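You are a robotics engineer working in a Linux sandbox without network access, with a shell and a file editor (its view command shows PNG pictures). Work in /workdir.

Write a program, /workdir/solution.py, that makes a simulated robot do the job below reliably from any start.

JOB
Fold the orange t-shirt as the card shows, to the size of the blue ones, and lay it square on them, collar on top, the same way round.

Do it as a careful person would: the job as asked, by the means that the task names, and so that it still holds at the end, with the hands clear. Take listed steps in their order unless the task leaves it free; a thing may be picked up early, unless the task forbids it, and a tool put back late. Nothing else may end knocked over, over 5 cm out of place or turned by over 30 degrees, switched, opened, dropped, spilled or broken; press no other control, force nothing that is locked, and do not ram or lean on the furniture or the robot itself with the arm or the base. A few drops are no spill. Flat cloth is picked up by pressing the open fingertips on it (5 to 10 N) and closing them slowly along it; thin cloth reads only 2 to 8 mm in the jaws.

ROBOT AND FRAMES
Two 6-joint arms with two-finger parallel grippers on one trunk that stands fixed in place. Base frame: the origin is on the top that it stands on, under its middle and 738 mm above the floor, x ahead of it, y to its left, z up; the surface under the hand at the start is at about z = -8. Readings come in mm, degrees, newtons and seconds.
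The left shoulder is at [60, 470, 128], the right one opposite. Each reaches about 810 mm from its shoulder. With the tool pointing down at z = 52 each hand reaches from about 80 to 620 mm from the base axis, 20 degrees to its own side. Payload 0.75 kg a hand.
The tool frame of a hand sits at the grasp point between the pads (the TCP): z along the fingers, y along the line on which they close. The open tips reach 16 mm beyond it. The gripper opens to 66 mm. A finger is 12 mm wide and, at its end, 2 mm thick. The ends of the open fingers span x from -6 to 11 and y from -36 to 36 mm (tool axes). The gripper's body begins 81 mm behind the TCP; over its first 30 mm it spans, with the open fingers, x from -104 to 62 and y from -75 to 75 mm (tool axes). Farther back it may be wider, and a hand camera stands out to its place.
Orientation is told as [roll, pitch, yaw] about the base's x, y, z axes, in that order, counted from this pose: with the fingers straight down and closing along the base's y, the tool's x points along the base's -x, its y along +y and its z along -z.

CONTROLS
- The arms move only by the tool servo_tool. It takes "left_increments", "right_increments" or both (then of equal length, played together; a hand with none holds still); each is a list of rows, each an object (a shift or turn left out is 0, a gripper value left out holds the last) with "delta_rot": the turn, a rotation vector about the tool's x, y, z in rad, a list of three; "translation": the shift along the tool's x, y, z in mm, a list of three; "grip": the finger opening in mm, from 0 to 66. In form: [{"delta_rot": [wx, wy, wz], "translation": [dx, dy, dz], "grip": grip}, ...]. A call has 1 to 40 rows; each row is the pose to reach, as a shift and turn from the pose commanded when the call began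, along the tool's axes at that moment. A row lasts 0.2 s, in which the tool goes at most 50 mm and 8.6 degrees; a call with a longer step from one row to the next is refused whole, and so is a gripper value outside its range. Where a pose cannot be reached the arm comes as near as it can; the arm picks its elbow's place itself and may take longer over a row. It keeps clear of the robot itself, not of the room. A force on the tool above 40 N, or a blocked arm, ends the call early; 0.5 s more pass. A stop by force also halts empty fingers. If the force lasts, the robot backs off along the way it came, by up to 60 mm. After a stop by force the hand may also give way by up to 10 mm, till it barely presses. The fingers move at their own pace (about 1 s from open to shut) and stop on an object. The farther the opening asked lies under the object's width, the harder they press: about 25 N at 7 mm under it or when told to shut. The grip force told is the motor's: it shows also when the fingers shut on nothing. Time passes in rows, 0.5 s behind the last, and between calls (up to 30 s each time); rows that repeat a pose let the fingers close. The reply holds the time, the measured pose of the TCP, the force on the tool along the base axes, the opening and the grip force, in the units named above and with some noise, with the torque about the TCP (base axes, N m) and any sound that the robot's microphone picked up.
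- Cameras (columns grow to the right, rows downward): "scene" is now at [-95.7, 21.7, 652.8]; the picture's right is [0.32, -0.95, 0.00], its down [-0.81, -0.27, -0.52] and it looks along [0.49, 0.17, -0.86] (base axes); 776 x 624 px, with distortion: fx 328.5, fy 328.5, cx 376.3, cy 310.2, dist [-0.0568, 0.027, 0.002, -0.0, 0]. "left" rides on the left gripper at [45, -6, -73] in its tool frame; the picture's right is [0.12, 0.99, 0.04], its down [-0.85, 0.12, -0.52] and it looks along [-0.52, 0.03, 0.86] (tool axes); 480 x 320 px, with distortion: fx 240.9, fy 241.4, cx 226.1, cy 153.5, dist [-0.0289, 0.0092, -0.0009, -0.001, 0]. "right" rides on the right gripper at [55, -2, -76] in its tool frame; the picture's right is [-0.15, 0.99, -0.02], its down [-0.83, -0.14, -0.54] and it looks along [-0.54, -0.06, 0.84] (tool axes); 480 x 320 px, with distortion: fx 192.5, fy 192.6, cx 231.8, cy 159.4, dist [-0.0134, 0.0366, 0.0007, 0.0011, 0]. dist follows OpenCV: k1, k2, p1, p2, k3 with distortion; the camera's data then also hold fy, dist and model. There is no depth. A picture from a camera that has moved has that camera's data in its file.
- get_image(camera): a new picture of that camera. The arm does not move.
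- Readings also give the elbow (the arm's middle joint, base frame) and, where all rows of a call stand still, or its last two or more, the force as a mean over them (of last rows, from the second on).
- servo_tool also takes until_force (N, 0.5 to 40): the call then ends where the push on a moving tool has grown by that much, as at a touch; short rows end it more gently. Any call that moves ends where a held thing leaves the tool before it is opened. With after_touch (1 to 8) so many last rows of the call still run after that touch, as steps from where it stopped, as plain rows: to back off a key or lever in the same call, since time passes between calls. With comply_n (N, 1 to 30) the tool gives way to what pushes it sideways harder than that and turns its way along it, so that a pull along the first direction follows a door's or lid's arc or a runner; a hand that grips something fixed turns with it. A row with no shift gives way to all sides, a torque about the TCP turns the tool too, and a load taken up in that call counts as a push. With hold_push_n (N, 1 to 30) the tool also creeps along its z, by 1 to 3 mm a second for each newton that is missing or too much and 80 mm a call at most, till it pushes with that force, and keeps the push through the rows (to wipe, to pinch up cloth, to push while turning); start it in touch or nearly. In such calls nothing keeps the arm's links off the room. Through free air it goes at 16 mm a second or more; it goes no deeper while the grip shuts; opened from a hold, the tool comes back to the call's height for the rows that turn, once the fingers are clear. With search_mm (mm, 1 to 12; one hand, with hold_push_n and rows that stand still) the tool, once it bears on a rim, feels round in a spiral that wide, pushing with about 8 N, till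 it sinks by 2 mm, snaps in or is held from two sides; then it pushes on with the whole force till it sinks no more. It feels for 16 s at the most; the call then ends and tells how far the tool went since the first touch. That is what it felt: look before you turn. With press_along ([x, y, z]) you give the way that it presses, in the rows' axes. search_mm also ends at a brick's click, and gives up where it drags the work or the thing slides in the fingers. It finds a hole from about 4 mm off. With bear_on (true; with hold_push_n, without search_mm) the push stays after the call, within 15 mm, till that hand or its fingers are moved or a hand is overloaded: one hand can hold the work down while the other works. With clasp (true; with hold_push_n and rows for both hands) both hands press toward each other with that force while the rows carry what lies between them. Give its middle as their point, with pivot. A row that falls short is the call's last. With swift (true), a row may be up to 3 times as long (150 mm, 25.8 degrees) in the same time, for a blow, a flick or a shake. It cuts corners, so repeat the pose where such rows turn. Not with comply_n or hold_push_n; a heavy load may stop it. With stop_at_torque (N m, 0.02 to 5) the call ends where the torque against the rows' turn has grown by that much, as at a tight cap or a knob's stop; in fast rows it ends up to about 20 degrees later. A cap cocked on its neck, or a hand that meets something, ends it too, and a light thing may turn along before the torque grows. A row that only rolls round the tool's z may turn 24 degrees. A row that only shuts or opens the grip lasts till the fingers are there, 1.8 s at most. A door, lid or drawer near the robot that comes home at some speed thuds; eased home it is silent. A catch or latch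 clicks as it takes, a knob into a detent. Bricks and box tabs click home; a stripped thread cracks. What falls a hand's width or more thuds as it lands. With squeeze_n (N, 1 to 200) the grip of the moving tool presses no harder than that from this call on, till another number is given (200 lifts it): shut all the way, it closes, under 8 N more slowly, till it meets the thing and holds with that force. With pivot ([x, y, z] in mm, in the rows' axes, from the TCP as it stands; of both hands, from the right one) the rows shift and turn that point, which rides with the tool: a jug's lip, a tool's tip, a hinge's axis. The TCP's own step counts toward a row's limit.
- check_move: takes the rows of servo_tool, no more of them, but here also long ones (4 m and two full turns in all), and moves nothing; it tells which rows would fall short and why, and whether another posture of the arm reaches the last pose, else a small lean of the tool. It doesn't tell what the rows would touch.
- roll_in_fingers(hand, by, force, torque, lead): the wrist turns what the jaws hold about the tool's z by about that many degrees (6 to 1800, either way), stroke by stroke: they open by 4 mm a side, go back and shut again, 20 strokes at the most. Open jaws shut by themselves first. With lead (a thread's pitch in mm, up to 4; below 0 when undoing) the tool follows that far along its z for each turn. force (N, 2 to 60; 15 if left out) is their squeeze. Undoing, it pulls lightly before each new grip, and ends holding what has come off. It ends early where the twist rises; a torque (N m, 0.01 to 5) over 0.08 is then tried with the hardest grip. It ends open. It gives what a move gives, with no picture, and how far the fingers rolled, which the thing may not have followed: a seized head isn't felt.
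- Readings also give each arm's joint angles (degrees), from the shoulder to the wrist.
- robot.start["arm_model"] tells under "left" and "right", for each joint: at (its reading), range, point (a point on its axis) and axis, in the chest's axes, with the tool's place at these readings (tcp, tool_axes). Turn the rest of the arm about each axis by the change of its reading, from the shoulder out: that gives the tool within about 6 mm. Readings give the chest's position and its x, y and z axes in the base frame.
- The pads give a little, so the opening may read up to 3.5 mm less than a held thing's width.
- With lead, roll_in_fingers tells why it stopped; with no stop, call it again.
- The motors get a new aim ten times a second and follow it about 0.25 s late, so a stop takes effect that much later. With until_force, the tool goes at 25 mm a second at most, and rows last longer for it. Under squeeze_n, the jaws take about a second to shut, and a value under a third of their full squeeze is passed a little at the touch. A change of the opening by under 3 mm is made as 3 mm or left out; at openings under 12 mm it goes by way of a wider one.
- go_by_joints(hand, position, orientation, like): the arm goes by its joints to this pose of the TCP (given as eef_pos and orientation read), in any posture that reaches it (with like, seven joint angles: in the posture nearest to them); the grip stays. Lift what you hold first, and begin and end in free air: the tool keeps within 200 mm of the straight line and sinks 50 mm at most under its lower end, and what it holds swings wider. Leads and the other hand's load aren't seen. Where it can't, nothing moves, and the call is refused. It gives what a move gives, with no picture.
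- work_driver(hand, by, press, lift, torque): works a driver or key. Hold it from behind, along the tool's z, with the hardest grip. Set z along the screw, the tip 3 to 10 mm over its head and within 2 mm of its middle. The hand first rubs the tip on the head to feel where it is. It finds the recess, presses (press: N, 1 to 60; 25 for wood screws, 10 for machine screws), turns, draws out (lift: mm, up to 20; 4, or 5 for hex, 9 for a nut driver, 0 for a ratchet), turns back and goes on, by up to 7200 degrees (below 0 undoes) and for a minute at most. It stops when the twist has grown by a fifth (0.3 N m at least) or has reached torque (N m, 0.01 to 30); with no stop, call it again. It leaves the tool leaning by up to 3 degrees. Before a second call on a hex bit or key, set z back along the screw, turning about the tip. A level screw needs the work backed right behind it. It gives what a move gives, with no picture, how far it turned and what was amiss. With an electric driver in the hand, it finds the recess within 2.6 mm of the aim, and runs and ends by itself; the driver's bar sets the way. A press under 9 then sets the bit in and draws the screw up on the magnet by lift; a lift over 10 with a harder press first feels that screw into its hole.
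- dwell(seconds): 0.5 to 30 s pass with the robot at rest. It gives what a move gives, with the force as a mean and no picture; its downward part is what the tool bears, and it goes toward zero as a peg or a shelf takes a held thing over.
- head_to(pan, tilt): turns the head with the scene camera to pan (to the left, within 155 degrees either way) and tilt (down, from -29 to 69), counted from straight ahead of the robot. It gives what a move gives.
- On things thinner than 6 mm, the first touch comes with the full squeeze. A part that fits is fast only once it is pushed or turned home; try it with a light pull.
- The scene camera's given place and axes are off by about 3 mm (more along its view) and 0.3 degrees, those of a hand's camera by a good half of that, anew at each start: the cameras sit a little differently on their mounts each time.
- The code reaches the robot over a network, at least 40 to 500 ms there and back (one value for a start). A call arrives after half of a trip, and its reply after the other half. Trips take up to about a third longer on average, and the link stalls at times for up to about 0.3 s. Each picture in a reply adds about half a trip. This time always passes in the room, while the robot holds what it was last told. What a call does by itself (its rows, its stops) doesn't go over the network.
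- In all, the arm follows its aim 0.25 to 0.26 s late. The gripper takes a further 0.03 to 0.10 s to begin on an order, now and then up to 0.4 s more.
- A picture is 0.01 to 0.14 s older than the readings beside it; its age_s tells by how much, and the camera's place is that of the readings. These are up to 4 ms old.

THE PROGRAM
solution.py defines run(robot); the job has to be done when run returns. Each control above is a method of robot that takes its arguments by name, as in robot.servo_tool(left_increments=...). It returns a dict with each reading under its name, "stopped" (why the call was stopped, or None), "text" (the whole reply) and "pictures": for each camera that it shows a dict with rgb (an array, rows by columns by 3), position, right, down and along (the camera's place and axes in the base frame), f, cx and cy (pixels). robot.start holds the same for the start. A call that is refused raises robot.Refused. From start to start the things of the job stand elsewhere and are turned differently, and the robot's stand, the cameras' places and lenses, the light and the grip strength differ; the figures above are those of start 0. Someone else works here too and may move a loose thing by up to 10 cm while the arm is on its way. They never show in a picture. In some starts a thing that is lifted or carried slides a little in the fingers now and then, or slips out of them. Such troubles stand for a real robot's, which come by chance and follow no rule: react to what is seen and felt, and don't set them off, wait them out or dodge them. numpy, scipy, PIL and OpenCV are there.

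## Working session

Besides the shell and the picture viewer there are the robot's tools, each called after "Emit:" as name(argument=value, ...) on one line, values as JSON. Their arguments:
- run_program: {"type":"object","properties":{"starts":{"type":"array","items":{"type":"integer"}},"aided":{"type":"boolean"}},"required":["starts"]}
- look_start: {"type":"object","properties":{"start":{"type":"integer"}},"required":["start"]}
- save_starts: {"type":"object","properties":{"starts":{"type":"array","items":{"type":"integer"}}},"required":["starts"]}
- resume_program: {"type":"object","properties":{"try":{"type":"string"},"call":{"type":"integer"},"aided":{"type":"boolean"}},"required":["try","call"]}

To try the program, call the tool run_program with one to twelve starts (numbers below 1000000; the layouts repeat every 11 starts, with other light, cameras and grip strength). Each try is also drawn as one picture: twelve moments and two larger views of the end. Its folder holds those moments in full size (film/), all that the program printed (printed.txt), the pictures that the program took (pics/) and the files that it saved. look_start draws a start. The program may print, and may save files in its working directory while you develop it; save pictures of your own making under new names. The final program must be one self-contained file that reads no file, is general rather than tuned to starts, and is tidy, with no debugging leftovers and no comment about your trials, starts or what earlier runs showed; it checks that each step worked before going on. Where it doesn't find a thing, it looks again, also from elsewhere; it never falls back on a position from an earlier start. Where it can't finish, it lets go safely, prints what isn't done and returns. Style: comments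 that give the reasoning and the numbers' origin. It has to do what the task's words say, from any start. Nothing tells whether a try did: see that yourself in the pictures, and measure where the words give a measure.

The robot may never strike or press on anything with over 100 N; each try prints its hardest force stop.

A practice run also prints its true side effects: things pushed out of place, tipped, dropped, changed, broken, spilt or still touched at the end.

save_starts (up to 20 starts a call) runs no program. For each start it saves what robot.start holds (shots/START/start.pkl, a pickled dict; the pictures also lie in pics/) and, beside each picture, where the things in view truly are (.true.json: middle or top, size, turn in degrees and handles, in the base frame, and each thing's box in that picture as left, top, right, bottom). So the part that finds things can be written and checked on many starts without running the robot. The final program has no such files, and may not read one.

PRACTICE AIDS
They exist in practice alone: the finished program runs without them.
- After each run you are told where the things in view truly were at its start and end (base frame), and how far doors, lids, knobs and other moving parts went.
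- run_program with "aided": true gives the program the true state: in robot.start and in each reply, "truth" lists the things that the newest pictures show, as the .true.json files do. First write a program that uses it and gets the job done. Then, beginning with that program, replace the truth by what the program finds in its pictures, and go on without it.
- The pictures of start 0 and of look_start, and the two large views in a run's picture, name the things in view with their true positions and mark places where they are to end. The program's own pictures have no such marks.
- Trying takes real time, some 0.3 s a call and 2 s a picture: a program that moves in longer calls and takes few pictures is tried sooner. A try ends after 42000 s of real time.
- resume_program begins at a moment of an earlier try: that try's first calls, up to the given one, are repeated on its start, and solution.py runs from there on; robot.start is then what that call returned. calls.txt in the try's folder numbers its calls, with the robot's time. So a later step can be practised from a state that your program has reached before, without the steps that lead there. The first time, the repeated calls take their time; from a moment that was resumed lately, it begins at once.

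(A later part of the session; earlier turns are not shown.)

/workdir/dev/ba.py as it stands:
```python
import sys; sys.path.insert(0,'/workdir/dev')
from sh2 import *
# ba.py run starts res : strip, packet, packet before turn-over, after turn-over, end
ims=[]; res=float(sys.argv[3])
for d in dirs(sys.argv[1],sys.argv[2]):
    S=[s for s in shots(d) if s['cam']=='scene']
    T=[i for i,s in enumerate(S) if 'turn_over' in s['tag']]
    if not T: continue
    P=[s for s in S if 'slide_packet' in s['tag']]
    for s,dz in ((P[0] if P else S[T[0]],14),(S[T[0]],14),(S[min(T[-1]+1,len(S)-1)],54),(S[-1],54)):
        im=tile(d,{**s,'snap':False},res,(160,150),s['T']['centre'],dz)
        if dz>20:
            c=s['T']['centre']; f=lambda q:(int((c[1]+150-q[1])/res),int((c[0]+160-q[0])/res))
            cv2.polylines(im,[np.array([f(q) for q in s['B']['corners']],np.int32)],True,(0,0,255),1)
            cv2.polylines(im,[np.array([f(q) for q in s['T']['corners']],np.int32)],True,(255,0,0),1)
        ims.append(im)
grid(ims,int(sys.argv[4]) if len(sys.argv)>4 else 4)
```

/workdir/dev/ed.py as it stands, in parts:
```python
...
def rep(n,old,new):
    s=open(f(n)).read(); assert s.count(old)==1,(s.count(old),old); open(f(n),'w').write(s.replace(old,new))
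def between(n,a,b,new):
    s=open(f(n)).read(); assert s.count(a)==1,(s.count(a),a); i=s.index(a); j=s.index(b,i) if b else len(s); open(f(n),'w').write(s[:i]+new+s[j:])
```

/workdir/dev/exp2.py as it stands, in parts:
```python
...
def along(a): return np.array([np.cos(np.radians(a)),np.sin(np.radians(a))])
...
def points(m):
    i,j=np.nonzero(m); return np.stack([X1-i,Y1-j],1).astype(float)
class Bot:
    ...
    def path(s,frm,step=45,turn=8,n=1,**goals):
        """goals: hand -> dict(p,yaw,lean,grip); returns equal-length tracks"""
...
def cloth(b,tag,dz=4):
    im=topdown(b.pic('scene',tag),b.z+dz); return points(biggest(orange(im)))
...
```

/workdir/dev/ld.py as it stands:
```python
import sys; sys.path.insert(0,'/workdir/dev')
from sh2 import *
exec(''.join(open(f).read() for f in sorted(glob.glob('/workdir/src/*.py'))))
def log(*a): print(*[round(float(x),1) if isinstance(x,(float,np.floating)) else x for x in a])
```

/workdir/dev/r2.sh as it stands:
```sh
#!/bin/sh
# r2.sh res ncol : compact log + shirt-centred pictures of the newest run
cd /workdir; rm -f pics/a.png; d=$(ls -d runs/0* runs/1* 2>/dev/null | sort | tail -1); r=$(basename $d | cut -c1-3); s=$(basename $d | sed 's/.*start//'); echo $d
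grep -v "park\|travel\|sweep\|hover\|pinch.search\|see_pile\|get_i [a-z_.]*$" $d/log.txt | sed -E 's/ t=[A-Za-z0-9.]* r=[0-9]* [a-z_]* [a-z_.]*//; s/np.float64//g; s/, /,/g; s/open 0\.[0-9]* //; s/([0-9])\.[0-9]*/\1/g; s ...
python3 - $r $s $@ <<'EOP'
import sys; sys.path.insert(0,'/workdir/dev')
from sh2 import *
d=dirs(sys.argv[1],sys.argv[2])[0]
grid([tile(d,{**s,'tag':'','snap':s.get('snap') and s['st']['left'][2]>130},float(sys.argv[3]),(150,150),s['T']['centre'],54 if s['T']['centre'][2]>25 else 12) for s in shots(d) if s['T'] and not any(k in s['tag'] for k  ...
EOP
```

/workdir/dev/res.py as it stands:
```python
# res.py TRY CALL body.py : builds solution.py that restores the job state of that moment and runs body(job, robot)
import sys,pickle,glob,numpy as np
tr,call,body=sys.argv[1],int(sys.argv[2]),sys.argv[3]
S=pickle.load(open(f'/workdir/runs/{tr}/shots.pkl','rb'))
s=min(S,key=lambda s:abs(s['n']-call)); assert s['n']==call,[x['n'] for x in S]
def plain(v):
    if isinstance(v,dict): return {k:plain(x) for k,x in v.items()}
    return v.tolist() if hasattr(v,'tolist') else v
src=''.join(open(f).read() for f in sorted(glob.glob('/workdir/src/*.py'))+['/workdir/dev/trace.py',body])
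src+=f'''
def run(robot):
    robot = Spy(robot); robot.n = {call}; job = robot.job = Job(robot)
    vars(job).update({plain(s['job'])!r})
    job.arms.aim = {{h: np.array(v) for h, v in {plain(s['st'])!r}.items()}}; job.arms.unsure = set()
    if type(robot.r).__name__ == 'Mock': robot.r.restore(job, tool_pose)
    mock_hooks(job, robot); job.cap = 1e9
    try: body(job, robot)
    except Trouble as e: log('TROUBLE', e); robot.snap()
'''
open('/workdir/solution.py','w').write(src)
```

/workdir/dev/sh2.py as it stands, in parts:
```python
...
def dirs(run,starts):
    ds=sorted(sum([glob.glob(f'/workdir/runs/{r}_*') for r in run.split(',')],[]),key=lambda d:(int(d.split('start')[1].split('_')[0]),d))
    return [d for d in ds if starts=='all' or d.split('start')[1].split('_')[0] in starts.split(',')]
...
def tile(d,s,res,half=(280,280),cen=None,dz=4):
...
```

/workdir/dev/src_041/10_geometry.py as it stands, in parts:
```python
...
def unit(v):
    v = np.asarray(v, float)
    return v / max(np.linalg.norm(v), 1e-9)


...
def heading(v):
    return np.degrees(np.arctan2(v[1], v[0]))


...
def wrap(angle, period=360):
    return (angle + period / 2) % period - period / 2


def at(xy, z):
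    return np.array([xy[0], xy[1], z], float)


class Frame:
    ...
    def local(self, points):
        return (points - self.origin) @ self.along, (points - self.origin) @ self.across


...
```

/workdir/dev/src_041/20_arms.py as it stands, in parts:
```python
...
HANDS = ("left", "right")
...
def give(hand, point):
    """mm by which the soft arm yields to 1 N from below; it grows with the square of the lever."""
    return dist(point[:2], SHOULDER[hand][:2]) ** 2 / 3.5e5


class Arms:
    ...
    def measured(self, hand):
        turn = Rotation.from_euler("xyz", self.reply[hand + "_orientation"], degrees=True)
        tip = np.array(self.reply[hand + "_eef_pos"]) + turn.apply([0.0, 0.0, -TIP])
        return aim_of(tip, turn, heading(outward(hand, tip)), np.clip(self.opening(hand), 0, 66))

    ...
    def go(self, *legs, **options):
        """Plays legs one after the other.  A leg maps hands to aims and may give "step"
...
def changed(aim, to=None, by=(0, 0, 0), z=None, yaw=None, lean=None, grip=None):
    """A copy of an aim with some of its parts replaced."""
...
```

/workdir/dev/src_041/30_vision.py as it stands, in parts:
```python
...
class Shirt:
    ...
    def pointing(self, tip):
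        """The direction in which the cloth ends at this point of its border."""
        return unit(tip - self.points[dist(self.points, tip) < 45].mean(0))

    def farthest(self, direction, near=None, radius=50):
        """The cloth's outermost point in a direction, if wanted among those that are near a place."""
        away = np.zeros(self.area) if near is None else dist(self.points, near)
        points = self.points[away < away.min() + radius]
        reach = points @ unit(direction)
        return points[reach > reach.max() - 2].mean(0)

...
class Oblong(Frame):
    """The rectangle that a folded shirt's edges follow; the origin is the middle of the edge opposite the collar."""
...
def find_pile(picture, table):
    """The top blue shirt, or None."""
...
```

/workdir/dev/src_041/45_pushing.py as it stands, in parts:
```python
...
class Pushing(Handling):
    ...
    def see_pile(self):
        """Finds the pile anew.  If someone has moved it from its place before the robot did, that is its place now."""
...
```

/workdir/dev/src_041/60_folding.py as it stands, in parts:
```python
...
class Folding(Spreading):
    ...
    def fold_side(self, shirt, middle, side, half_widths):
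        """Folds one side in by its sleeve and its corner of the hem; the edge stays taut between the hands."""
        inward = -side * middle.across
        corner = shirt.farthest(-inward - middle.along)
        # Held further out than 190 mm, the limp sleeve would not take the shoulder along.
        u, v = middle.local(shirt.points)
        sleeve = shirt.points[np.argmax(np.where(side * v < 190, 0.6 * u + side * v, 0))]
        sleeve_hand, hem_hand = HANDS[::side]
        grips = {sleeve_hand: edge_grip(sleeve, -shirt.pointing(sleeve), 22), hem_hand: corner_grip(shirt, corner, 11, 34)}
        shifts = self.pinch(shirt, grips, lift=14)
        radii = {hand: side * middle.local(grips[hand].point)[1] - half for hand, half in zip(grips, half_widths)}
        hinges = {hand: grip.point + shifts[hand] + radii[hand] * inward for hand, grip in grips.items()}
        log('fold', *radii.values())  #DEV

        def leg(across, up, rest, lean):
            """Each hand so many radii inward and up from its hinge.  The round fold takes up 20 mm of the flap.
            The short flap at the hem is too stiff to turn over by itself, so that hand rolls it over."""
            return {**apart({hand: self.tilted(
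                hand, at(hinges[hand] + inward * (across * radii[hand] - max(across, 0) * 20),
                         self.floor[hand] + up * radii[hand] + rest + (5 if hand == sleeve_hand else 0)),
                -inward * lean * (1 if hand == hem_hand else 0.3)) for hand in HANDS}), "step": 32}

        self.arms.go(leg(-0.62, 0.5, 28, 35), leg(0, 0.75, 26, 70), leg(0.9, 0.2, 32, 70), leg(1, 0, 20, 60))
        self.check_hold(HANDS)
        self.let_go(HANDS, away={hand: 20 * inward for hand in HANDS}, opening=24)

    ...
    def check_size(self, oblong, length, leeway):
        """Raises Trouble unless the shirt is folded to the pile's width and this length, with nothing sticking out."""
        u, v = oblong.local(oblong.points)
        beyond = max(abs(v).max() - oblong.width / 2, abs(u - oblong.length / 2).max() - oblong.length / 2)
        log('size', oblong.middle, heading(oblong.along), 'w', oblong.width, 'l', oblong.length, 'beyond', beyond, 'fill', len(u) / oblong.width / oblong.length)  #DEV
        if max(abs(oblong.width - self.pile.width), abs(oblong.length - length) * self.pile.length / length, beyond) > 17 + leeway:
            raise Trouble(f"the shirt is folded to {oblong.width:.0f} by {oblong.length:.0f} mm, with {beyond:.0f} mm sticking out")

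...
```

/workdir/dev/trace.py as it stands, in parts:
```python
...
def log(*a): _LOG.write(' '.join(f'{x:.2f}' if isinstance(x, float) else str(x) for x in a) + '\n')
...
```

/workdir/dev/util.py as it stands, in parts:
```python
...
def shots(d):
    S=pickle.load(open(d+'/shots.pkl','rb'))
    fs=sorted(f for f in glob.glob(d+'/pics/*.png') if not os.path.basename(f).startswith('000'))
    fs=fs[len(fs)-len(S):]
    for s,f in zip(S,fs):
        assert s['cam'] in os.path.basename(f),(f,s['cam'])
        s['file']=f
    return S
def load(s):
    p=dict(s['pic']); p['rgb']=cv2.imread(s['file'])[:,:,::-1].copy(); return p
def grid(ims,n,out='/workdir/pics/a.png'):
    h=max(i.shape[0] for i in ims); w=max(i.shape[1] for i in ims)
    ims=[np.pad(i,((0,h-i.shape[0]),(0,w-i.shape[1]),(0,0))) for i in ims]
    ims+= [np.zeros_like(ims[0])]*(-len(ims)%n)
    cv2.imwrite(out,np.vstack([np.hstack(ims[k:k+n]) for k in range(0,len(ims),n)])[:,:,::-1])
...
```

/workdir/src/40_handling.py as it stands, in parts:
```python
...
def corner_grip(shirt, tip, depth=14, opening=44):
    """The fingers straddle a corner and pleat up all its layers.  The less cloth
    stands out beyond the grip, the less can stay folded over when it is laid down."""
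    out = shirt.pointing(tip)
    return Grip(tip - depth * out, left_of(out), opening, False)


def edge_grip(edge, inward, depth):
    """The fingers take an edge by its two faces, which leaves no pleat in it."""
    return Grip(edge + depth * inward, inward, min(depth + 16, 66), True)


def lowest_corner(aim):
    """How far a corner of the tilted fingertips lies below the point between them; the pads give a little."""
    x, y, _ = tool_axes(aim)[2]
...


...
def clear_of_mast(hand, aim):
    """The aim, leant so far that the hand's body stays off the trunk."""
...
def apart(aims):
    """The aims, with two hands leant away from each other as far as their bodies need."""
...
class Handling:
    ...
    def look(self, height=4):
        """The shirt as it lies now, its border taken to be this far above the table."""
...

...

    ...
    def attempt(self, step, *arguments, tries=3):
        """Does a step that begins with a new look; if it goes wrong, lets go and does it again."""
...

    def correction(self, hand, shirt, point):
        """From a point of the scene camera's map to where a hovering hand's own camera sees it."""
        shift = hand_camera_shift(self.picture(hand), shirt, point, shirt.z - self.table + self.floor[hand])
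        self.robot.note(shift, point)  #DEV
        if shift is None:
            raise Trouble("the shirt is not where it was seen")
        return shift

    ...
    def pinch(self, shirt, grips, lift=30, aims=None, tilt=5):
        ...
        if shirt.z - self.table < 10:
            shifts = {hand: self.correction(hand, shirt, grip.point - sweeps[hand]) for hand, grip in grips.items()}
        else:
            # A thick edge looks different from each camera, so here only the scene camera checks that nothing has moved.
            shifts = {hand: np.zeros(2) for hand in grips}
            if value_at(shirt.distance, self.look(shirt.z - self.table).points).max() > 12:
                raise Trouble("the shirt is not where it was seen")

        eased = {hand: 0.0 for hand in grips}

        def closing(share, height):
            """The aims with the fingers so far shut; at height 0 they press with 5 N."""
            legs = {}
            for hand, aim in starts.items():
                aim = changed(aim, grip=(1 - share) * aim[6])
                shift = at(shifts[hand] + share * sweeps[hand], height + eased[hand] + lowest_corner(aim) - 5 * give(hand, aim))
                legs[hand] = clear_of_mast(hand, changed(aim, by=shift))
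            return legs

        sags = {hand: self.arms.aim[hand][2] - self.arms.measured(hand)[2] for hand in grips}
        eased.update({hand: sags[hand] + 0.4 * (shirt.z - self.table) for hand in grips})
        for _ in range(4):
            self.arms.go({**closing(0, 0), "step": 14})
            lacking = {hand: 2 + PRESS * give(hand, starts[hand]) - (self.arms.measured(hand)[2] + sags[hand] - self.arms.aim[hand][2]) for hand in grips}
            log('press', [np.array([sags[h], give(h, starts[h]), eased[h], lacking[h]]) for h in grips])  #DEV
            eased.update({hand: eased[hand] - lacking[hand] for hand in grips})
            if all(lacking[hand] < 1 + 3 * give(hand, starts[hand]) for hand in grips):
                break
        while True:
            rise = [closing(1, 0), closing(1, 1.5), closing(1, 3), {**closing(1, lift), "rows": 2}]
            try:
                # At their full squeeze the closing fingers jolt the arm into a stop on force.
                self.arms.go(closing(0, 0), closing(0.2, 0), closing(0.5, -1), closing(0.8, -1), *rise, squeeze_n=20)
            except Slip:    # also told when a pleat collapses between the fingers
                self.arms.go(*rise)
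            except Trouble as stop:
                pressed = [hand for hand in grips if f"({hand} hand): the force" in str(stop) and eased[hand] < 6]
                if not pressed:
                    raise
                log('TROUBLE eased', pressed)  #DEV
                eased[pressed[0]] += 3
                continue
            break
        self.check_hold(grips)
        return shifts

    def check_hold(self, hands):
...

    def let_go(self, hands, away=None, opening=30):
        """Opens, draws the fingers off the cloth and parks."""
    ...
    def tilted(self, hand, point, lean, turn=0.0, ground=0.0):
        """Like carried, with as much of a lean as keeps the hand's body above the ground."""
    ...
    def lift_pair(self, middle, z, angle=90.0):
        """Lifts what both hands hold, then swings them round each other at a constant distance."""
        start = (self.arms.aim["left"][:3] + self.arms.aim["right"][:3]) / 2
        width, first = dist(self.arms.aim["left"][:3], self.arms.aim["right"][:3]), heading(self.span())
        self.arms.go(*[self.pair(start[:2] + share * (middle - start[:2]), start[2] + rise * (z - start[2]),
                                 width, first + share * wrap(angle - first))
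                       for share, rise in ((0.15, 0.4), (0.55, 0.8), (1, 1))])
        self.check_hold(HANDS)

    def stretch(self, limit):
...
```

View /workdir/pics/a.png

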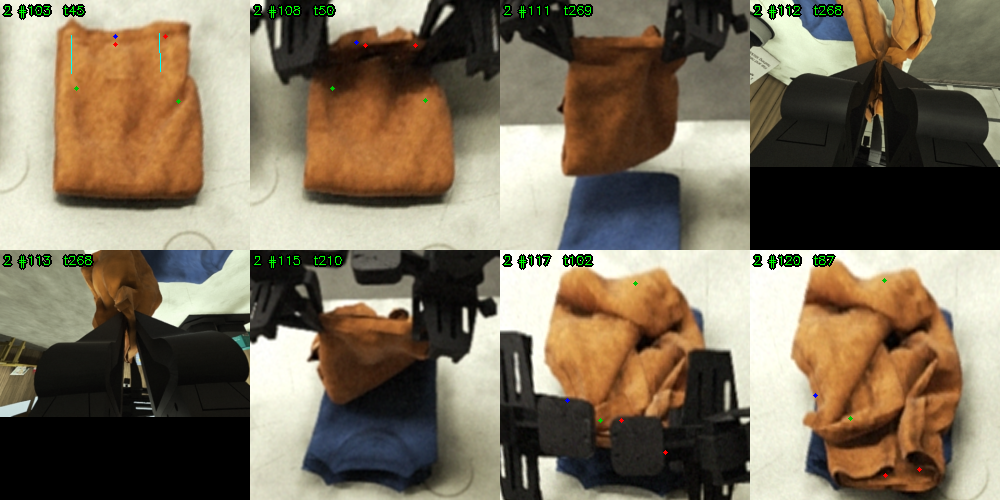

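```bash
cd /workdir && grep -l "380" runs/02*_start6/log.txt | tr '\n' ' '; for r in 020 021 022 023 024 025 026 027 028 029; do echo -n "$r: "; ls runs/${r}_start6 | tr '\n' ' ' | cut -c1-80; wc -l < runs/${r}_start6/log.txt; done; ls -la --time-style=full-iso dev/b[5-8].py | cut -c30-; ls -ld --time-style=full-iso runs/02*_start6 | cut -c30-
```

```text
020: calls.txt film film.png log.txt pics printed.txt shots.pkl solution.py 
15
021: calls.txt film film.png log.txt pics printed.txt shots.pkl solution.py 
13
022: calls.txt film film.png log.txt pics printed.txt shots.pkl solution.py 
16
023: calls.txt film film.png log.txt pics printed.txt shots.pkl solution.py 
10
024: calls.txt film film.png log.txt pics printed.txt shots.pkl solution.py 
10
025: calls.txt film film.png log.txt pics printed.txt shots.pkl solution.py 
14
026: calls.txt film film.png log.txt pics printed.txt shots.pkl solution.py 
13
027: calls.txt film film.png log.txt pics printed.txt shots.pkl solution.py 
142
028: calls.txt film film.png log.txt pics printed.txt shots.pkl solution.py 
7
029: calls.txt film film.png log.txt pics printed.txt shots.pkl solution.py 
6
 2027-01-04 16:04:55.611314112 +0000 dev/b5.py
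 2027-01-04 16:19:26.002354143 +0000 dev/b6.py
 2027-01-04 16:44:36.120064069 +0000 dev/b7.py
 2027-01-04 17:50:07.452207756 +0000 dev/b8.py
 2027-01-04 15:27:35.739895198 +0000 runs/020_start6
 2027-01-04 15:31:15.955903247 +0000 runs/021_start6
 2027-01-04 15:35:29.627912518 +0000 runs/022_start6
 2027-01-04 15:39:51.075922074 +0000 runs/023_start6
 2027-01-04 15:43:22.959929818 +0000 runs/024_start6
 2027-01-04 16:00:44.259967877 +0000 runs/025_start6
 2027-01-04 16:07:42.187983152 +0000 runs/026_start6
 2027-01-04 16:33:32.064039799 +0000 runs/027_start6
 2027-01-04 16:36:03.856045346 +0000 runs/028_start6
 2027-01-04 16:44:10.540063134 +0000 runs/029_start6
```

```bash
cd /workdir && for r in 028 029 030 031; do echo == $r; cut -c1-170 runs/${r}_start6/log.txt | grep -v "^[0-9]* .*park" | head -12; done; python3 - <<'E'
import sys; sys.path.insert(0,'/workdir/dev')
from sh2 import *
T=[]
for run in ('026','030','031'):
    d=dirs(run,'6')[0]
    S=[s for s in shots(d) if s['cam']=='scene' and s['T']]
    for s in S[-5:]: T.append(tile(d,{**s,'tag':run,'snap':s.get('snap') and s['st']['left'][2]>130},1.5,(150,150),s['T']['centre'],12))
grid(T,5)
E
```

```text
== 028
106 t=None r=1 get_i body.search [[440, -43, 21], [424, 30, 8], [375, 58, 7], [360, 30, 14], [446, 0, -3]] open 0.26 top 40.0
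107 t=187.6 r=3 servo body.pinch.hover | l [384.3 69.9 36.3 -0.1 -0.2 -26.5 52.8] g0 F[ 1 -1 3] | r [383.5 -88.7 38.5 -0.2 -0.2 26.5 59.9] g0 F[2 1 4]
108 t=None r=4 get_i body.pinch.search [[440, -43, 21], [424, 30, 8], [375, 58, 7], [360, 30, 14], [446, 0, -3]] open 0.26 top 40.0
109 t=189.7 r=17 servo body.pinch | l [387. 65.4 -0.4 1.3 -0.4 -26.5 30.8] g1 F[ 6 -6 -3] | r [388.1 -88.1 8.7 -2.4 -0.3 26.6 48.6] g0 F[3 0 7]
   TEXT ['stopped in row 6 (right hand): the force on the tool passed its limit at 49 N (the readings are from after the stop); the commanded pose is now the measured one
TROUBLE stopped in row 6 (right hand): the force on the tool passed its limit at 49 N (the readings are from after the stop); the commanded pose is now the measured one
110 t=None r=20 get_i [[440, -43, 20], [424, 33, 9], [375, 59, 3], [360, 31, 12], [446, 0, -3]] open 0.26 top 40.0
== 029
106 t=None r=1 get_i body.search [[440, -43, 21], [424, 30, 8], [375, 58, 7], [360, 30, 14], [446, 0, -3]] open 0.26 top 40.0
107 t=187.8 r=5 servo body | l [384.2 77.7 9.6 0.7 -0.1 -47.9 43.6] g0 F[-2 4 9] | r [ 384.2 -101.9 12.7 -0.4 -0.2 47.9 44.5] g0 F[-4 -7 14]
108 t=189.3 r=15 servo body | l [385.2 59.3 9.3 1.2 -0. -47.9 43.1] g0 F[ 8 -9 -3] | r [390.2 -91.8 13. -2.2 0.3 47.5 44.6] g0 F[ 7 4 -1]
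   TEXT ['stopped in row 4 (right hand): the force on the tool passed its limit at 40 N (the readings are from after the stop); the commanded pose is now the measured one
TROUBLE stopped in row 4 (right hand): the force on the tool passed its limit at 40 N (the readings are from after the stop); the commanded pose is now the measured one
109 t=None r=16 get_i [[440, -43, 21], [424, 30, 8], [375, 58, 7], [360, 30, 14], [446, 0, -3]] open 0.26 top 40.0
== 030
106 t=None r=1 get_i body.search [[440, -43, 21], [424, 30, 8], [375, 58, 7], [360, 30, 14], [446, 0, -3]] open 0.26 top 40.0
107 t=None r=2 get_i body.see_pile.search [[440, -43, 21], [424, 30, 8], [375, 58, 7], [360, 30, 14], [446, 0, -3]] open 0.26 top 40.0
pile [298.5 392.7] -176.46 179.52 212.74
108 t=187.8 r=4 servo body.pinch.hover | l [380. 72.2 37.9 0.2 -0.3 -4.5 49.8] g0 F[ 1 -1 3]
109 t=None r=5 get_i body.pinch.search [[440, -43, 21], [424, 30, 8], [375, 58, 7], [360, 30, 14], [446, 0, -3]] open 0.26 top 40.0
110 t=191.2 r=38 servo body.pinch | l [383.7 48.3 2.7 0.6 -0.2 -4.7 6.2] g27 F[-2 4 7]
111 t=192.9 r=62 servo body | l [375.5 48.7 6.7 -0.1 -1.4 -43.2 6.2] g20 F[ 10 -10 -6]
112 t=195.5 r=96 servo body.pinch.hover | r [378.2 -83.9 37.4 -0.2 -0.3 4.4 60.9] g0 F[2 2 4]
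113 t=None r=99 get_i body.pinch.search [[443, -49, 19], [427, 26, 10], [379, 48, 11], [362, 22, 10], [449, -7, -3]] open 0.26 top 45.0
114 t=198.8 r=146 servo body.pinch | r [380.4 -51.6 3.5 0.1 -0.2 4.9 11.4] g13 F[-4 -6 4]
115 t=200.4 r=182 servo body | r [375.3 -55.4 8.1 0.1 -1.4 43.2 10.2] g18 F[11 8 -6]
116 t=None r=185 get_i body [[440, -41, 19], [427, 27, 10], [379, 48, 11], [362, 22, 10], [447, -7, -3]] open 0.23 top 44.0
== 031
106 t=None r=1 get_i body.see_pile.search [[440, -43, 21], [424, 30, 8], [375, 58, 7], [360, 30, 14], [446, 0, -3]] open 0.26 top 40.0
pile [298.5 392.7] -176.49 179.52 212.74
107 t=None r=2 get_i set_side_by_side.slide_packet.search [[440, -43, 21], [424, 30, 8], [375, 58, 7], [360, 30, 14], [446, 0, -3]] open 0.26 top 40.0
slide [340.1  -9. ] -2.89 181.32 209.26 -> [195.6   0. ] 0
108 t=190.3 r=31 servo body.set_side_by_side.slide_packet | l [191.5 66.7 62.7 -87.8 0.3 -24.2 58.8] g0 F[ 0 -1 -8] | r [195.9 -64.3 60.8 91.4 -1.4 24.2 59.9] g0 F[ 0 0 -
110 t=None r=38 get_i body.set_side_by_side.search [[307, -33, 17], [284, 45, 10], [233, 68, 5], [219, 38, 15], [309, 12, -3]] open 0.26 top 46.0
111 t=None r=39 get_i slide_pile.see_pile.search [[307, -33, 17], [284, 45, 10], [233, 68, 5], [219, 38, 15], [309, 12, -3]] open 0.26 top 46.0
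pile [298.4 392.7] -176.43 179.59 212.62
112 t=None r=40 get_i slide_pile.push_pile.search [[307, -33, 17], [284, 45, 10], [233, 68, 5], [219, 38, 15], [309, 12, -3]] open 0.26 top 46.0
push left 90 [ 34.5 -89.8] -> [431.5 101.7] -176.43
113 t=197.9 r=43 servo slide_pile.push_pile.travel | l [256. 504.3 114.1 -86.5 0.7 -14. 64.8] g0 F[0 0 5]
114 t=None r=44 get_i set_side_by_side.slide_pile.push_pile [[307, -33, 17], [284, 45, 10], [233, 68, 5], [219, 38, 15], [309, 12, -3]] open 0.26 top 46.0
```

View /workdir/pics/a.png

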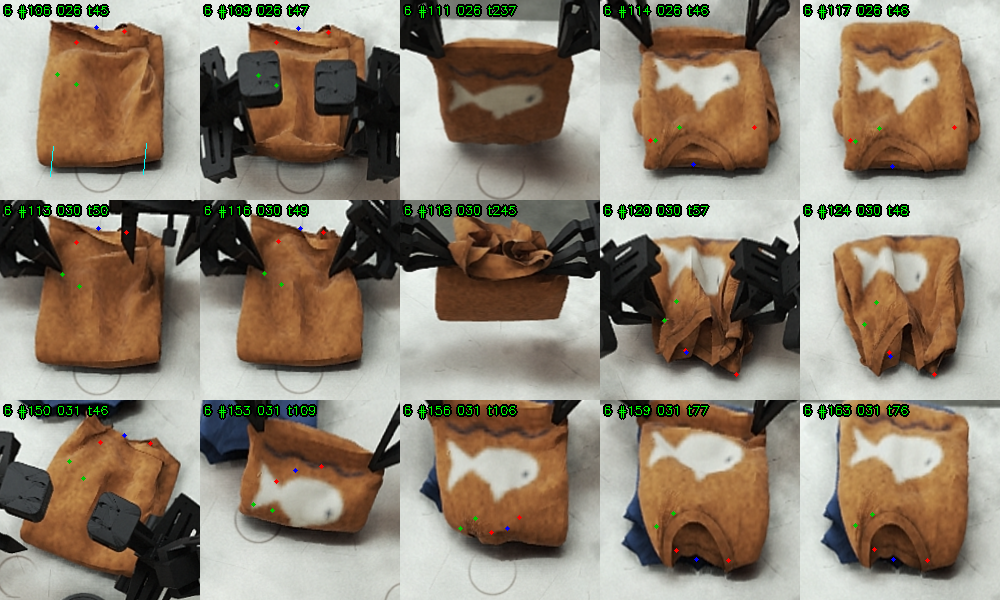

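```bash
cd /workdir && python3 dev/ba.py 041 0,1,2,5,6,10 1.5 6; for s in 0 1 2 5 6 10; do echo == $s; grep "get_i.*turn_over_onto_pile \[\|servo.*turn_over_onto_pile |" runs/041_start$s/log.txt | sed -E 's/ t=[A-Za-z0-9.]* r=[0-9]* [a-z_]* [a-z_.]*//; s/ open.*//; s/([0-9])\.[0-9]*/\1/g; s/, /,/g; s/ +/ /g; s/ g[0-9]* F\[[^]]*\]//g' | tail -4; done
```

```text
== 0
143 | l [417 3 233 -92 0 -28 4] | r [ 415 -138 222 87 -0 24 6]
144 [[402,-18,37],[373,-110,70],[403,-161,75],[399,14,98],[421,-41,9]]
145 | l [199 11 55 -98 24 -27 3] | r [ 193 -132 54 94 26 25 6]
146 [[350,10,44],[309,-107,31],[319,-156,31],[317,24,37],[401,-43,35]]
== 1
143 | l [415 -8 239 -90 2 -30 5] | r [ 417 -133 230 88 -1 24 6]
144 [[424,-15,43],[410,-124,70],[426,-162,99],[425,-14,97],[466,-65,28]]
145 | l [198 -5 60 -96 25 -26 4] | r [ 195 -133 59 95 26 26 6]
146 [[361,9,39],[315,-138,44],[302,-169,47],[320,-7,46],[400,-80,40]]
== 2
108 | l [201 138 244 -93 -1 -26 7] | r [199 4 239 86 1 25 4]
109 [[243,-14,56],[244,133,73],[229,143,115],[220,9,119],[213,100,45]]
110 | l [417 122 55 -87 -28 -25 6] | r [411 -10 48 79 -25 27 4]
111 [[264,-31,37],[305,133,33],[313,135,49],[313,0,42],[233,103,35]]
== 5
123 | l [199 146 238 -92 -0 -25 6] | r [196 -9 233 87 0 25 6 ]
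124 [[223,-22,86],[244,163,61],[216,138,115],[234,11,130],[211,101,42]]
125 | l [416 140 50 -85 -28 -25 6] | r [409 -16 43 81 -26 26 5]
126 [[332,-20,11],[299,168,17],[326,138,33],[347,10,40],[237,97,33]]
== 6
112 | l [201 146 241 -92 -1 -25 6] | r [194 -3 238 87 0 25 6]
113 [[231,24,51],[238,124,81],[200,184,162],[224,-19,135],[216,80,49]]
114 | l [416 133 53 -86 -28 -24 6] | r [412 -12 51 81 -25 26 6]
115 [[269,27,36],[298,117,46],[364,158,45],[336,-20,31],[238,70,37]]
== 10
132 | l [202 125 243 -91 -1 -25 7] | r [197 3 239 88 0 25 4]
133 [[239,15,45],[235,123,76],[229,175,98],[230,-3,103],[206,74,27]]
134 | l [418 119 57 -85 -28 -25 7 ] | r [413 0 51 81 -25 26 4 ]
135 [[261,9,39],[285,114,43],[298,171,36],[296,4,47],[214,75,39]]
```

View /workdir/pics/a.png

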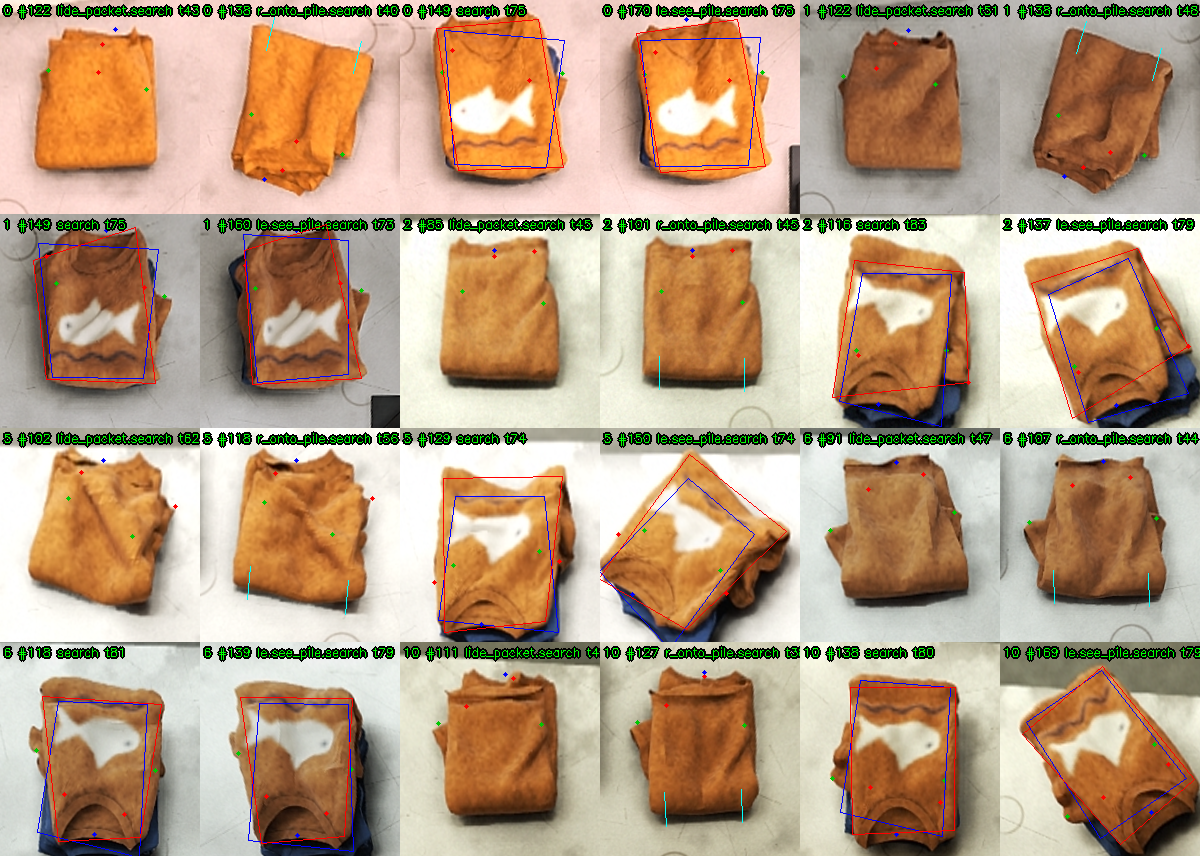

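```bash
cd /workdir && python3 - <<'E'
import sys; sys.path.insert(0,'/workdir/dev')
from sh2 import *
d=dirs('041','10')[0]; S=shots(d)
print(S[-1]['T']); print(S[-1]['B'])
exec(open('/workdir/dev/ld.py').read())
for st in (0,2,3,5,7,9):
    S=shots(dirs('041',str(st))[0]); s=[x for x in S if 'see_pile' in x['tag']][0]
    p=find_pile(load(s),s['z']); B=s['B']
    f=lambda q:[int(round(x)) for x in (*p.local(np.array(q[:2])),q[2]-s['z'])]
    print(st,round(p.width),round(p.length),[f(q) for q in B['corners']],[f(q) for q in B.get('own_corners',[])],f(B['neck']) if 'neck' in B else '',B.get('size'),round(B['top_z']-s['z']))
E
```

```text
{'name': 'orange t-shirt', 'centre': [438.0, 356.0, 48.0], 'corners': [[392.0, 215.0, 35.0], [562.0, 353.0, 43.0], [460.0, 473.0, 63.0], [295.0, 325.0, 31.0]], 'top_z': 77.0, 'own_corners': [[415.0, 254.0, 36.0], [365.0, 351.0, 41.0], [337.0, 405.0, 39.0], [445.0, 275.0, 46.0]], 'lies_open': 0.27, 'neck': [343.0, 279.0, 27.0]}
{'name': 'folded blue t-shirt', 'centre': [431.0, 343.0, 23.0], 'corners': [[394.0, 227.0, 30.0], [556.0, 354.0, 23.0], [478.0, 466.0, 24.0], [304.0, 356.0, 34.0]], 'top_z': 37.0}
0 179 214 [[-3, 72, 29], [-5, -69, 29], [197, -93, 35], [200, 92, 36]] []  None 39
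2 179 214 [[211, 91, 38], [8, 72, 31], [4, -68, 32], [206, -95, 38]] []  None 42
3 177 213 [[207, 100, 38], [4, 77, 31], [4, -62, 32], [205, -86, 38]] []  None 42
5 179 216 [[2, 80, 31], [-2, -58, 31], [200, -87, 37], [206, 99, 37]] []  None 41
7 178 211 [[195, 90, 38], [-9, 70, 31], [-12, -70, 31], [190, -96, 38]] []  None 41
9 180 211 [[193, 97, 36], [-10, 68, 29], [-6, -71, 29], [197, -88, 36]] []  None 39
```

```bash
cd /workdir && cp dev/src_041/40_handling.py src/ && python3 - <<'E'
import sys; sys.path.insert(0,'dev')
from ed import *
rep(40,'''    def correction(self, hand, shirt, point):''','''    def press(self, aims, force):
        """Sets hovering hands down at about these aims, so deep that the soft arms stay behind as they
        do under this force; the pads give by 2 mm.  Returns by how much each aim was raised for that."""
        arms = self.arms

        def behind(hand):
            return arms.measured(hand)[2] - arms.aim[hand][2]

        wanted = {hand: behind(hand) + 2 + force * give(hand, aim) for hand, aim in aims.items()}
        raised = {hand: -wanted[hand] for hand in aims}
        for _ in range(4):
            arms.go({**{hand: changed(aim, by=[0, 0, raised[hand]]) for hand, aim in aims.items()}, "step": 14})
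            lacking = {hand: wanted[hand] - behind(hand) for hand in aims}
            raised = {hand: raised[hand] - lacking[hand] for hand in aims}
            log('press', *[np.array([give(h, aims[h]), wanted[h], lacking[h], raised[h]]) for h in aims])  #DEV
            if all(lacking[hand] < 1 + 3 * give(hand, aim) for hand, aim in aims.items()):
                break
        return raised

    def correction(self, hand, shirt, point):''')
between(40,'''        eased = {hand: 0.0 for hand in grips}''','''        self.check_hold(grips)
        return shifts''','''        def closing(share, height):
            """The aims with the fingers so far shut, at this height above the cloth."""
            legs = {}
            for hand, aim in starts.items():
                aim = changed(aim, grip=(1 - share) * aim[6])
                shift = at(shifts[hand] + share * sweeps[hand], height + raised[hand] + lowest_corner(aim))
                legs[hand] = clear_of_mast(hand, changed(aim, by=shift))
            return legs

        raised = {hand: 0.4 * (shirt.z - self.table) for hand in grips}    # the cloth's thickness under a fingertip
        for hand, more in self.press(closing(0, 0), 8).items():
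            raised[hand] += more
        for stops in itertools.count():
            rise = [closing(1, 0), closing(1, 1.5), closing(1, 3), {**closing(1, lift), "rows": 2}]
            try:
                # At their full squeeze the closing fingers jolt the arm into a stop on force.
                self.arms.go(closing(0, 0), closing(0.2, 0), closing(0.5, -0.5), closing(0.8, -0.5), *rise, squeeze_n=20)
            except Slip:    # also told when a pleat collapses between the fingers
                self.arms.go(*rise)
            except Trouble as stop:
                pressed = [hand for hand in grips if f"({hand} hand): the force" in str(stop)]
                if not pressed or stops > 2:
                    raise
                log('TROUBLE eased', pressed)  #DEV
                raised[pressed[0]] += 3
                continue
            break
''')
rep(60,'''        # Held further out than 190 mm, the limp sleeve would not take the shoulder along.
        u, v = middle.local(shirt.points)
        sleeve = shirt.points[np.argmax(np.where(side * v < 190, 0.6 * u + side * v, 0))]
''','''        # Whatever of the sleeve lies further out than the grip would flop back and stick out.
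        sleeve = shirt.farthest(0.25 * middle.along - inward)
''')
rep(60,"edge_grip(sleeve, -shirt.pointing(sleeve), 22)","edge_grip(sleeve, inward, 22)")
E
cat dev/ed.py; sed -n '/def pinch/,/def check_hold/p' src/40_handling.py | tail -42; grep -n "get_i" runs/041_start10/log.txt | grep "spread_out\|fold" | cut -c1-70 | tail -12
cat > dev/b14.py <<'E'
def body(self, robot):
    self.see_pile()
    self.attempt(self.fold_left_side)
    self.attempt(self.fold_right_side)
    self.check_size(Oblong(self.look(8).points, [1, 0]), 2 * self.pile.length, 100)
E
```

```text
import glob
def f(n): return glob.glob(f'/workdir/src/{n}_*.py')[0]
def rep(n,old,new):
    s=open(f(n)).read(); assert s.count(old)==1,(s.count(old),old); open(f(n),'w').write(s.replace(old,new))
def between(n,a,b,new):
    s=open(f(n)).read(); assert s.count(a)==1,(s.count(a),a); i=s.index(a); j=s.index(b,i) if b else len(s); open(f(n),'w').write(s[:i]+new+s[j:])
            sweeps[hand] = inward * grip.opening / 2
            starts[hand] = changed(aims[hand], by=at(-sweeps[hand], 0), lean=aims[hand][4:6] + 5 * inward, grip=grip.opening)
        starts = self.hover(starts, shirt.z - self.table + 30)
        if shirt.z - self.table < 10:
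            shifts = {hand: self.correction(hand, shirt, grip.point - sweeps[hand]) for hand, grip in grips.items()}
        else:
            # A thick edge looks different from each camera, so here only the scene camera checks that nothing has moved.
            shifts = {hand: np.zeros(2) for hand in grips}
            if value_at(shirt.distance, self.look(shirt.z - self.table).points).max() > 12:
                raise Trouble("the shirt is not where it was seen")

        def closing(share, height):
            """The aims with the fingers so far shut, at this height above the cloth."""
            legs = {}
            for hand, aim in starts.items():
                aim = changed(aim, grip=(1 - share) * aim[6])
                shift = at(shifts[hand] + share * sweeps[hand], height + raised[hand] + lowest_corner(aim))
                legs[hand] = clear_of_mast(hand, changed(aim, by=shift))
            return legs

        raised = {hand: 0.4 * (shirt.z - self.table) for hand in grips}    # the cloth's thickness under a fingertip
        for hand, more in self.press(closing(0, 0), 8).items():
            raised[hand] += more
        for stops in itertools.count():
            rise = [closing(1, 0), closing(1, 1.5), closing(1, 3), {**closing(1, lift), "rows": 2}]
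            try:
                # At their full squeeze the closing fingers jolt the arm into a stop on force.
                self.arms.go(closing(0, 0), closing(0.2, 0), closing(0.5, -0.5), closing(0.8, -0.5), *rise, squeeze_n=20)
            except Slip:    # also told when a pleat collapses between the fingers
                self.arms.go(*rise)
            except Trouble as stop:
                pressed = [hand for hand in grips if f"({hand} hand): the force" in str(stop)]
                if not pressed or stops > 2:
                    raise
                log('TROUBLE eased', pressed)  #DEV
                raised[pressed[0]] += 3
                continue
            break
        self.check_hold(grips)
        return shifts

    def check_hold(self, hands):
114:84 t=None r=1746 get_i spread_out.search [[121, -163, 1], [118, 14
117:85 t=None r=1748 get_i fold.fold_left_side.search [[121, -163, 1],
119:87 t=None r=1753 get_i fold_side.pinch.correction
121:88 t=None r=1753 get_i fold_side.pinch.correction
128:93 t=None r=1934 get_i fold.fold_right_side.search [[104, -146, 0]
131:95 t=None r=1938 get_i fold_side.pinch.correction
133:96 t=None r=1938 get_i fold_side.pinch.correction
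140:101 t=None r=2071 get_i fold.search [[88, -29, 15], [108, 30, 19],
142:102 t=None r=2072 get_i fold.fold_hem_up.search [[88, -29, 15], [1
144:104 t=None r=2079 get_i fold_hem_up.pinch.correction
146:105 t=None r=2079 get_i fold_hem_up.pinch.correction
152:110 t=None r=2256 get_i fold.search [[518, -1, 2], [476, 69, 15], 
```

```bash
cd /workdir && python3 dev/res.py 041_start10 84 dev/b14.py
```

```text
(no output)
```

Emit:
resume_program(try="041_start10", call=84, aided=true)

```text
start 10: the program ran to its end; ended at 214 s after 20 calls; force stops 0; side effects: cp pile was pushed out of place; picture: runs/047_start10/film.png
truly, at the start (base frame, mm): orange t-shirt middle [298.0, -19.0, 26.0], its own corners (two of the hem, then the upper outer ends) [[311.0, 31.0, -1.0], [315.0, -34.0, -2.0], [330.0, -101.0, -2.0], [252.0, 41.0, -2.0]], the middle of its top edge [291.0, -75.0, 19.0], 20% lying open; folded blue t-shirt middle [422.0, 362.0, 27.0]; folded blue t-shirt middle [413.0, 362.0, 7.0]
truly, at the end (base frame, mm): orange t-shirt middle [313.0, 6.0, 8.0], its own corners (two of the hem, then the upper outer ends) [[83.0, -29.0, 19.0], [107.0, 30.0, 21.0], [412.0, 58.0, 10.0], [392.0, 10.0, 22.0]], the middle of its top edge [506.0, 16.0, -1.0], 44% lying open; folded blue t-shirt middle [320.0, 382.0, 26.0]; folded blue t-shirt middle [316.0, 386.0, 7.0]
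```

```bash
cd /workdir && sed -i 's/(150,150),s/(int(sys.argv[5]),)*2 if len(sys.argv)>5 else (150,150),s/' dev/r2.sh && sh dev/r2.sh 1.4 3 250
```

```text
runs/047_start10
pile [325 384] -176 170 210
86 [[121,-163,1],[118,142,3],[402,150,-2],[420,-185,-2],[529,18,-1]] top 24 B [[320,382,26],[316,386,7]]
 note [ 0 -5] [422 195]
 note [-12 12] [120 138 ]
90 | l [424 191 1 2 0 -5 37] g0 F[-4 4 15] | r [116 149 3 142 -19 14 33] g0 F[ -1 -16 13]
press [ 0 4 -1 -3] [ 1 6 -0 -5]
91 | l [422 173 3 2 -0 -4 3 ] g20 F[-8 5 0] | r [114 150 3 142 -19 14 3] g20 F[ 6 20 5]
fold 84 66
92 | l [423 21 18 1 11 3 2] g20 F[ 0 -1 4] | r [114 38 18 143 -13 43 3] g20 F[0 1 5]
93 | l [430 7 73 2 15 -1 23] g0 F[ 5 -6 -5] | r [113 12 77 143 -14 40 23] g0 F[-1 1 -6]
95 [[104,-145,0],[106,37,23],[415,59,13],[404,-185,-2],[513,25,-1]] top 40 B [[320,382,26],[316,386,7]]
edge [104 10] 1 [80 59]
 note [-8 1] [ 409 -198]
 note [ -9 -10] [ 106 -133 ]
99 | l [ 104 -146 5 -133 -10 -14 34 ] g1 F[ 0 9 15] | r [ 405 -197 -1 0 -0 5 38] g1 F[ 0 -2 20]
press [ 0 6 -0 -6] [ 1 7 -3 -3]
100 | l [ 97 -141 5 -133 -11 -13 3 ] g21 F[-2 14 2] | r [ 402 -181 0 0 -0 4 2] g22 F[0 1 3]
fold 111 58
101 | l [ 96 -41 14 -133 -17 -40 3 ] g20 F[-1 6 4] | r [394 20 14 1 13 1 2] g22 F[-5 -5 3]
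102 | l [ 94 -20 75 -133 -17 -39 23] g0 F[ 0 -2 -6] | r [397 41 68 1 16 6 24] g0 F[ 2 2 -6]
104 [[83,-29,19],[107,30,21],[412,58,10],[392,10,22],[506,16,-1]] top 40 B [[320,382,26],[316,386,7]]
size [299 4] 1 w 165 l 408 beyond 12 fill 0
```

View /workdir/pics/a.png

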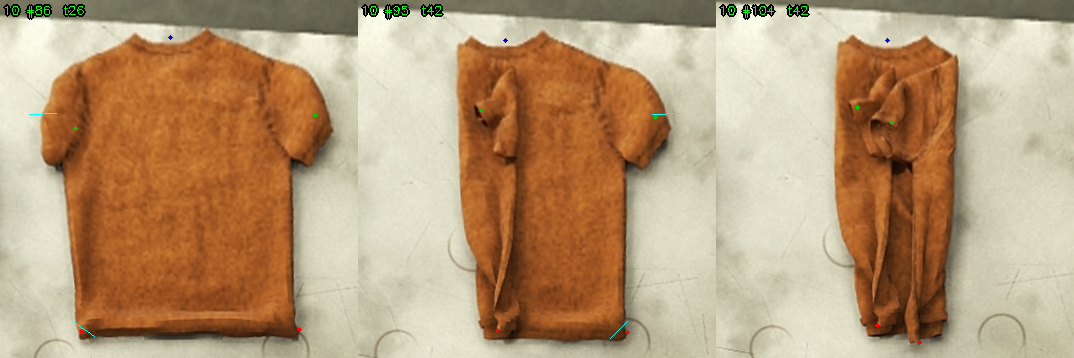

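```bash
cd /workdir && python3 - <<'E'
import sys; sys.path.insert(0,'dev')
from ed import *
rep(60,"hem_hand: corner_grip(shirt, corner, 11, 34)}","hem_hand: edge_grip(corner, unit(inward + middle.along), 21)}")
between(60,"        log('fold', *radii.values())","        self.check_hold(HANDS)\n        self.let_go(HANDS, away={hand: 20 * inward",'''        # Folding mirrors the held edge, so each hand turns to the mirror image of its line of closing.
        yaws = {hand: self.arms.aim[hand][3] for hand in HANDS}
        lines = {hand: heading(grip.closing) + wrap(yaws[hand] + 90 - heading(grip.closing), 180) for hand, grip in grips.items()}
        turns = {hand: 2 * wrap(heading(inward) - line) for hand, line in lines.items()}
        log('fold', *radii.values(), *turns.values())  #DEV

        def leg(across, up, rest):
            """Each hand so many radii inward and up from its hinge.  The round fold takes up 20 mm of the flap."""
            share = (1 + across) / 2
            return {**apart({hand: self.tilted(
                hand, at(hinges[hand] + inward * (across * radii[hand] - max(across, 0) * 20), self.floor[hand] + up * radii[hand] + rest),
                -inward * 30 * share, share * turns[hand]) for hand in HANDS}), "step": 32}

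        self.arms.go(leg(-0.55, 0.45, 24), leg(0, 0.75, 22), leg(0.85, 0.2, 32), leg(1, 0, 22))
''')
E
python3 dev/res.py 041_start10 84 dev/b14.py
```

```text
(no output)
```

Emit:
resume_program(try="041_start10", call=84, aided=true)

```text
start 10: the program ran to its end; ended at 211 s after 20 calls; force stops 0; side effects: cp pile was pushed out of place; picture: runs/048_start10/film.png
truly, at the start (base frame, mm): orange t-shirt middle [298.0, -19.0, 26.0], its own corners (two of the hem, then the upper outer ends) [[311.0, 31.0, -1.0], [315.0, -34.0, -2.0], [330.0, -101.0, -2.0], [252.0, 41.0, -2.0]], the middle of its top edge [291.0, -75.0, 19.0], 20% lying open; folded blue t-shirt middle [422.0, 362.0, 27.0]; folded blue t-shirt middle [413.0, 362.0, 7.0]
truly, at the end (base frame, mm): orange t-shirt middle [330.0, 10.0, 6.0], its own corners (two of the hem, then the upper outer ends) [[126.0, -11.0, 12.0], [125.0, 29.0, 13.0], [418.0, 81.0, 11.0], [404.0, 6.0, 16.0]], the middle of its top edge [525.0, 23.0, -1.0], 50% lying open; folded blue t-shirt middle [320.0, 382.0, 26.0]; folded blue t-shirt middle [316.0, 386.0, 7.0]
```

```bash
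cd /workdir && sh dev/r2.sh 1.4 3 250
```

```text
runs/048_start10
pile [325 384] -176 170 210
86 [[121,-163,1],[118,142,3],[402,150,-2],[420,-185,-2],[529,18,-1]] top 24 B [[320,382,26],[316,386,7]]
GAP 182 1
 note [ 0 -5] [421 195]
 note [-5 11] [111 138]
90 | l [424 190 1 2 0 -5 39] g0 F[ 0 1 18] | r [107 153 3 62 3 15 38] g0 F[ 1 3 13]
press [ 0 7 -1 -6] [ 1 0 -2 1]
91 | l [419 175 3 2 -0 -4 3 ] g20 F[-8 6 1] | r [119 140 1 62 7 12 2] g21 F[ 1 23 2]
fold 84 58 0 -120
92 | l [427 25 17 2 15 9 3 ] g20 F[ 1 -1 4] | r [126 43 8 -56 -1 28 2] g20 F[ 1 11 1]
93 | l [427 5 70 2 19 4 24] g0 F[ 3 -3 -6] | r [127 19 77 -57 -1 27 24] g0 F[ 0 1 -6]
95 [[117,-158,1],[125,36,13],[418,64,12],[416,-185,-2],[530,17,-1]] top 35 B [[320,382,26],[316,386,7]]
edge [111 0] 2 [87 88]
GAP 167 -2
 note [-10 -1] [ 427 -199]
 note [-7 -1] [ 111 -148]
GAP 189 5
99 | l [ 106 -152 1 -57 4 -13 36] g1 F[ 0 -7 11] | r [ 420 -202 -1 1 0 4 38] g1 F[ 1 -1 20]
press [ 0 6 -0 -6] [ 1 2 1 -3]
100 | l [ 120 -139 2 -57 7 -11 1] g19 F[ 0 18 -1] | r [ 415 -184 0 1 -0 4 2] g20 F[-7 -5 2]
fold 111 69 0 120
101 | l [113 -18 9 61 1 -28 1] g19 F[ 2 -9 -1] | r [407 14 10 2 18 -5 2] g20 F[-11 -18 0]
102 | l [111 4 81 61 0 -27 23] g0 F[ 0 -2 -6] | r [408 37 69 2 22 0 24] g0 F[ 1 2 -6]
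104 [[126,-11,12],[125,29,13],[418,81,11],[404,6,16],[525,23,-1]] top 34 B [[320,382,26],[316,386,7]]
size [314 7] 2 w 174 l 421 beyond 9 fill 0
```

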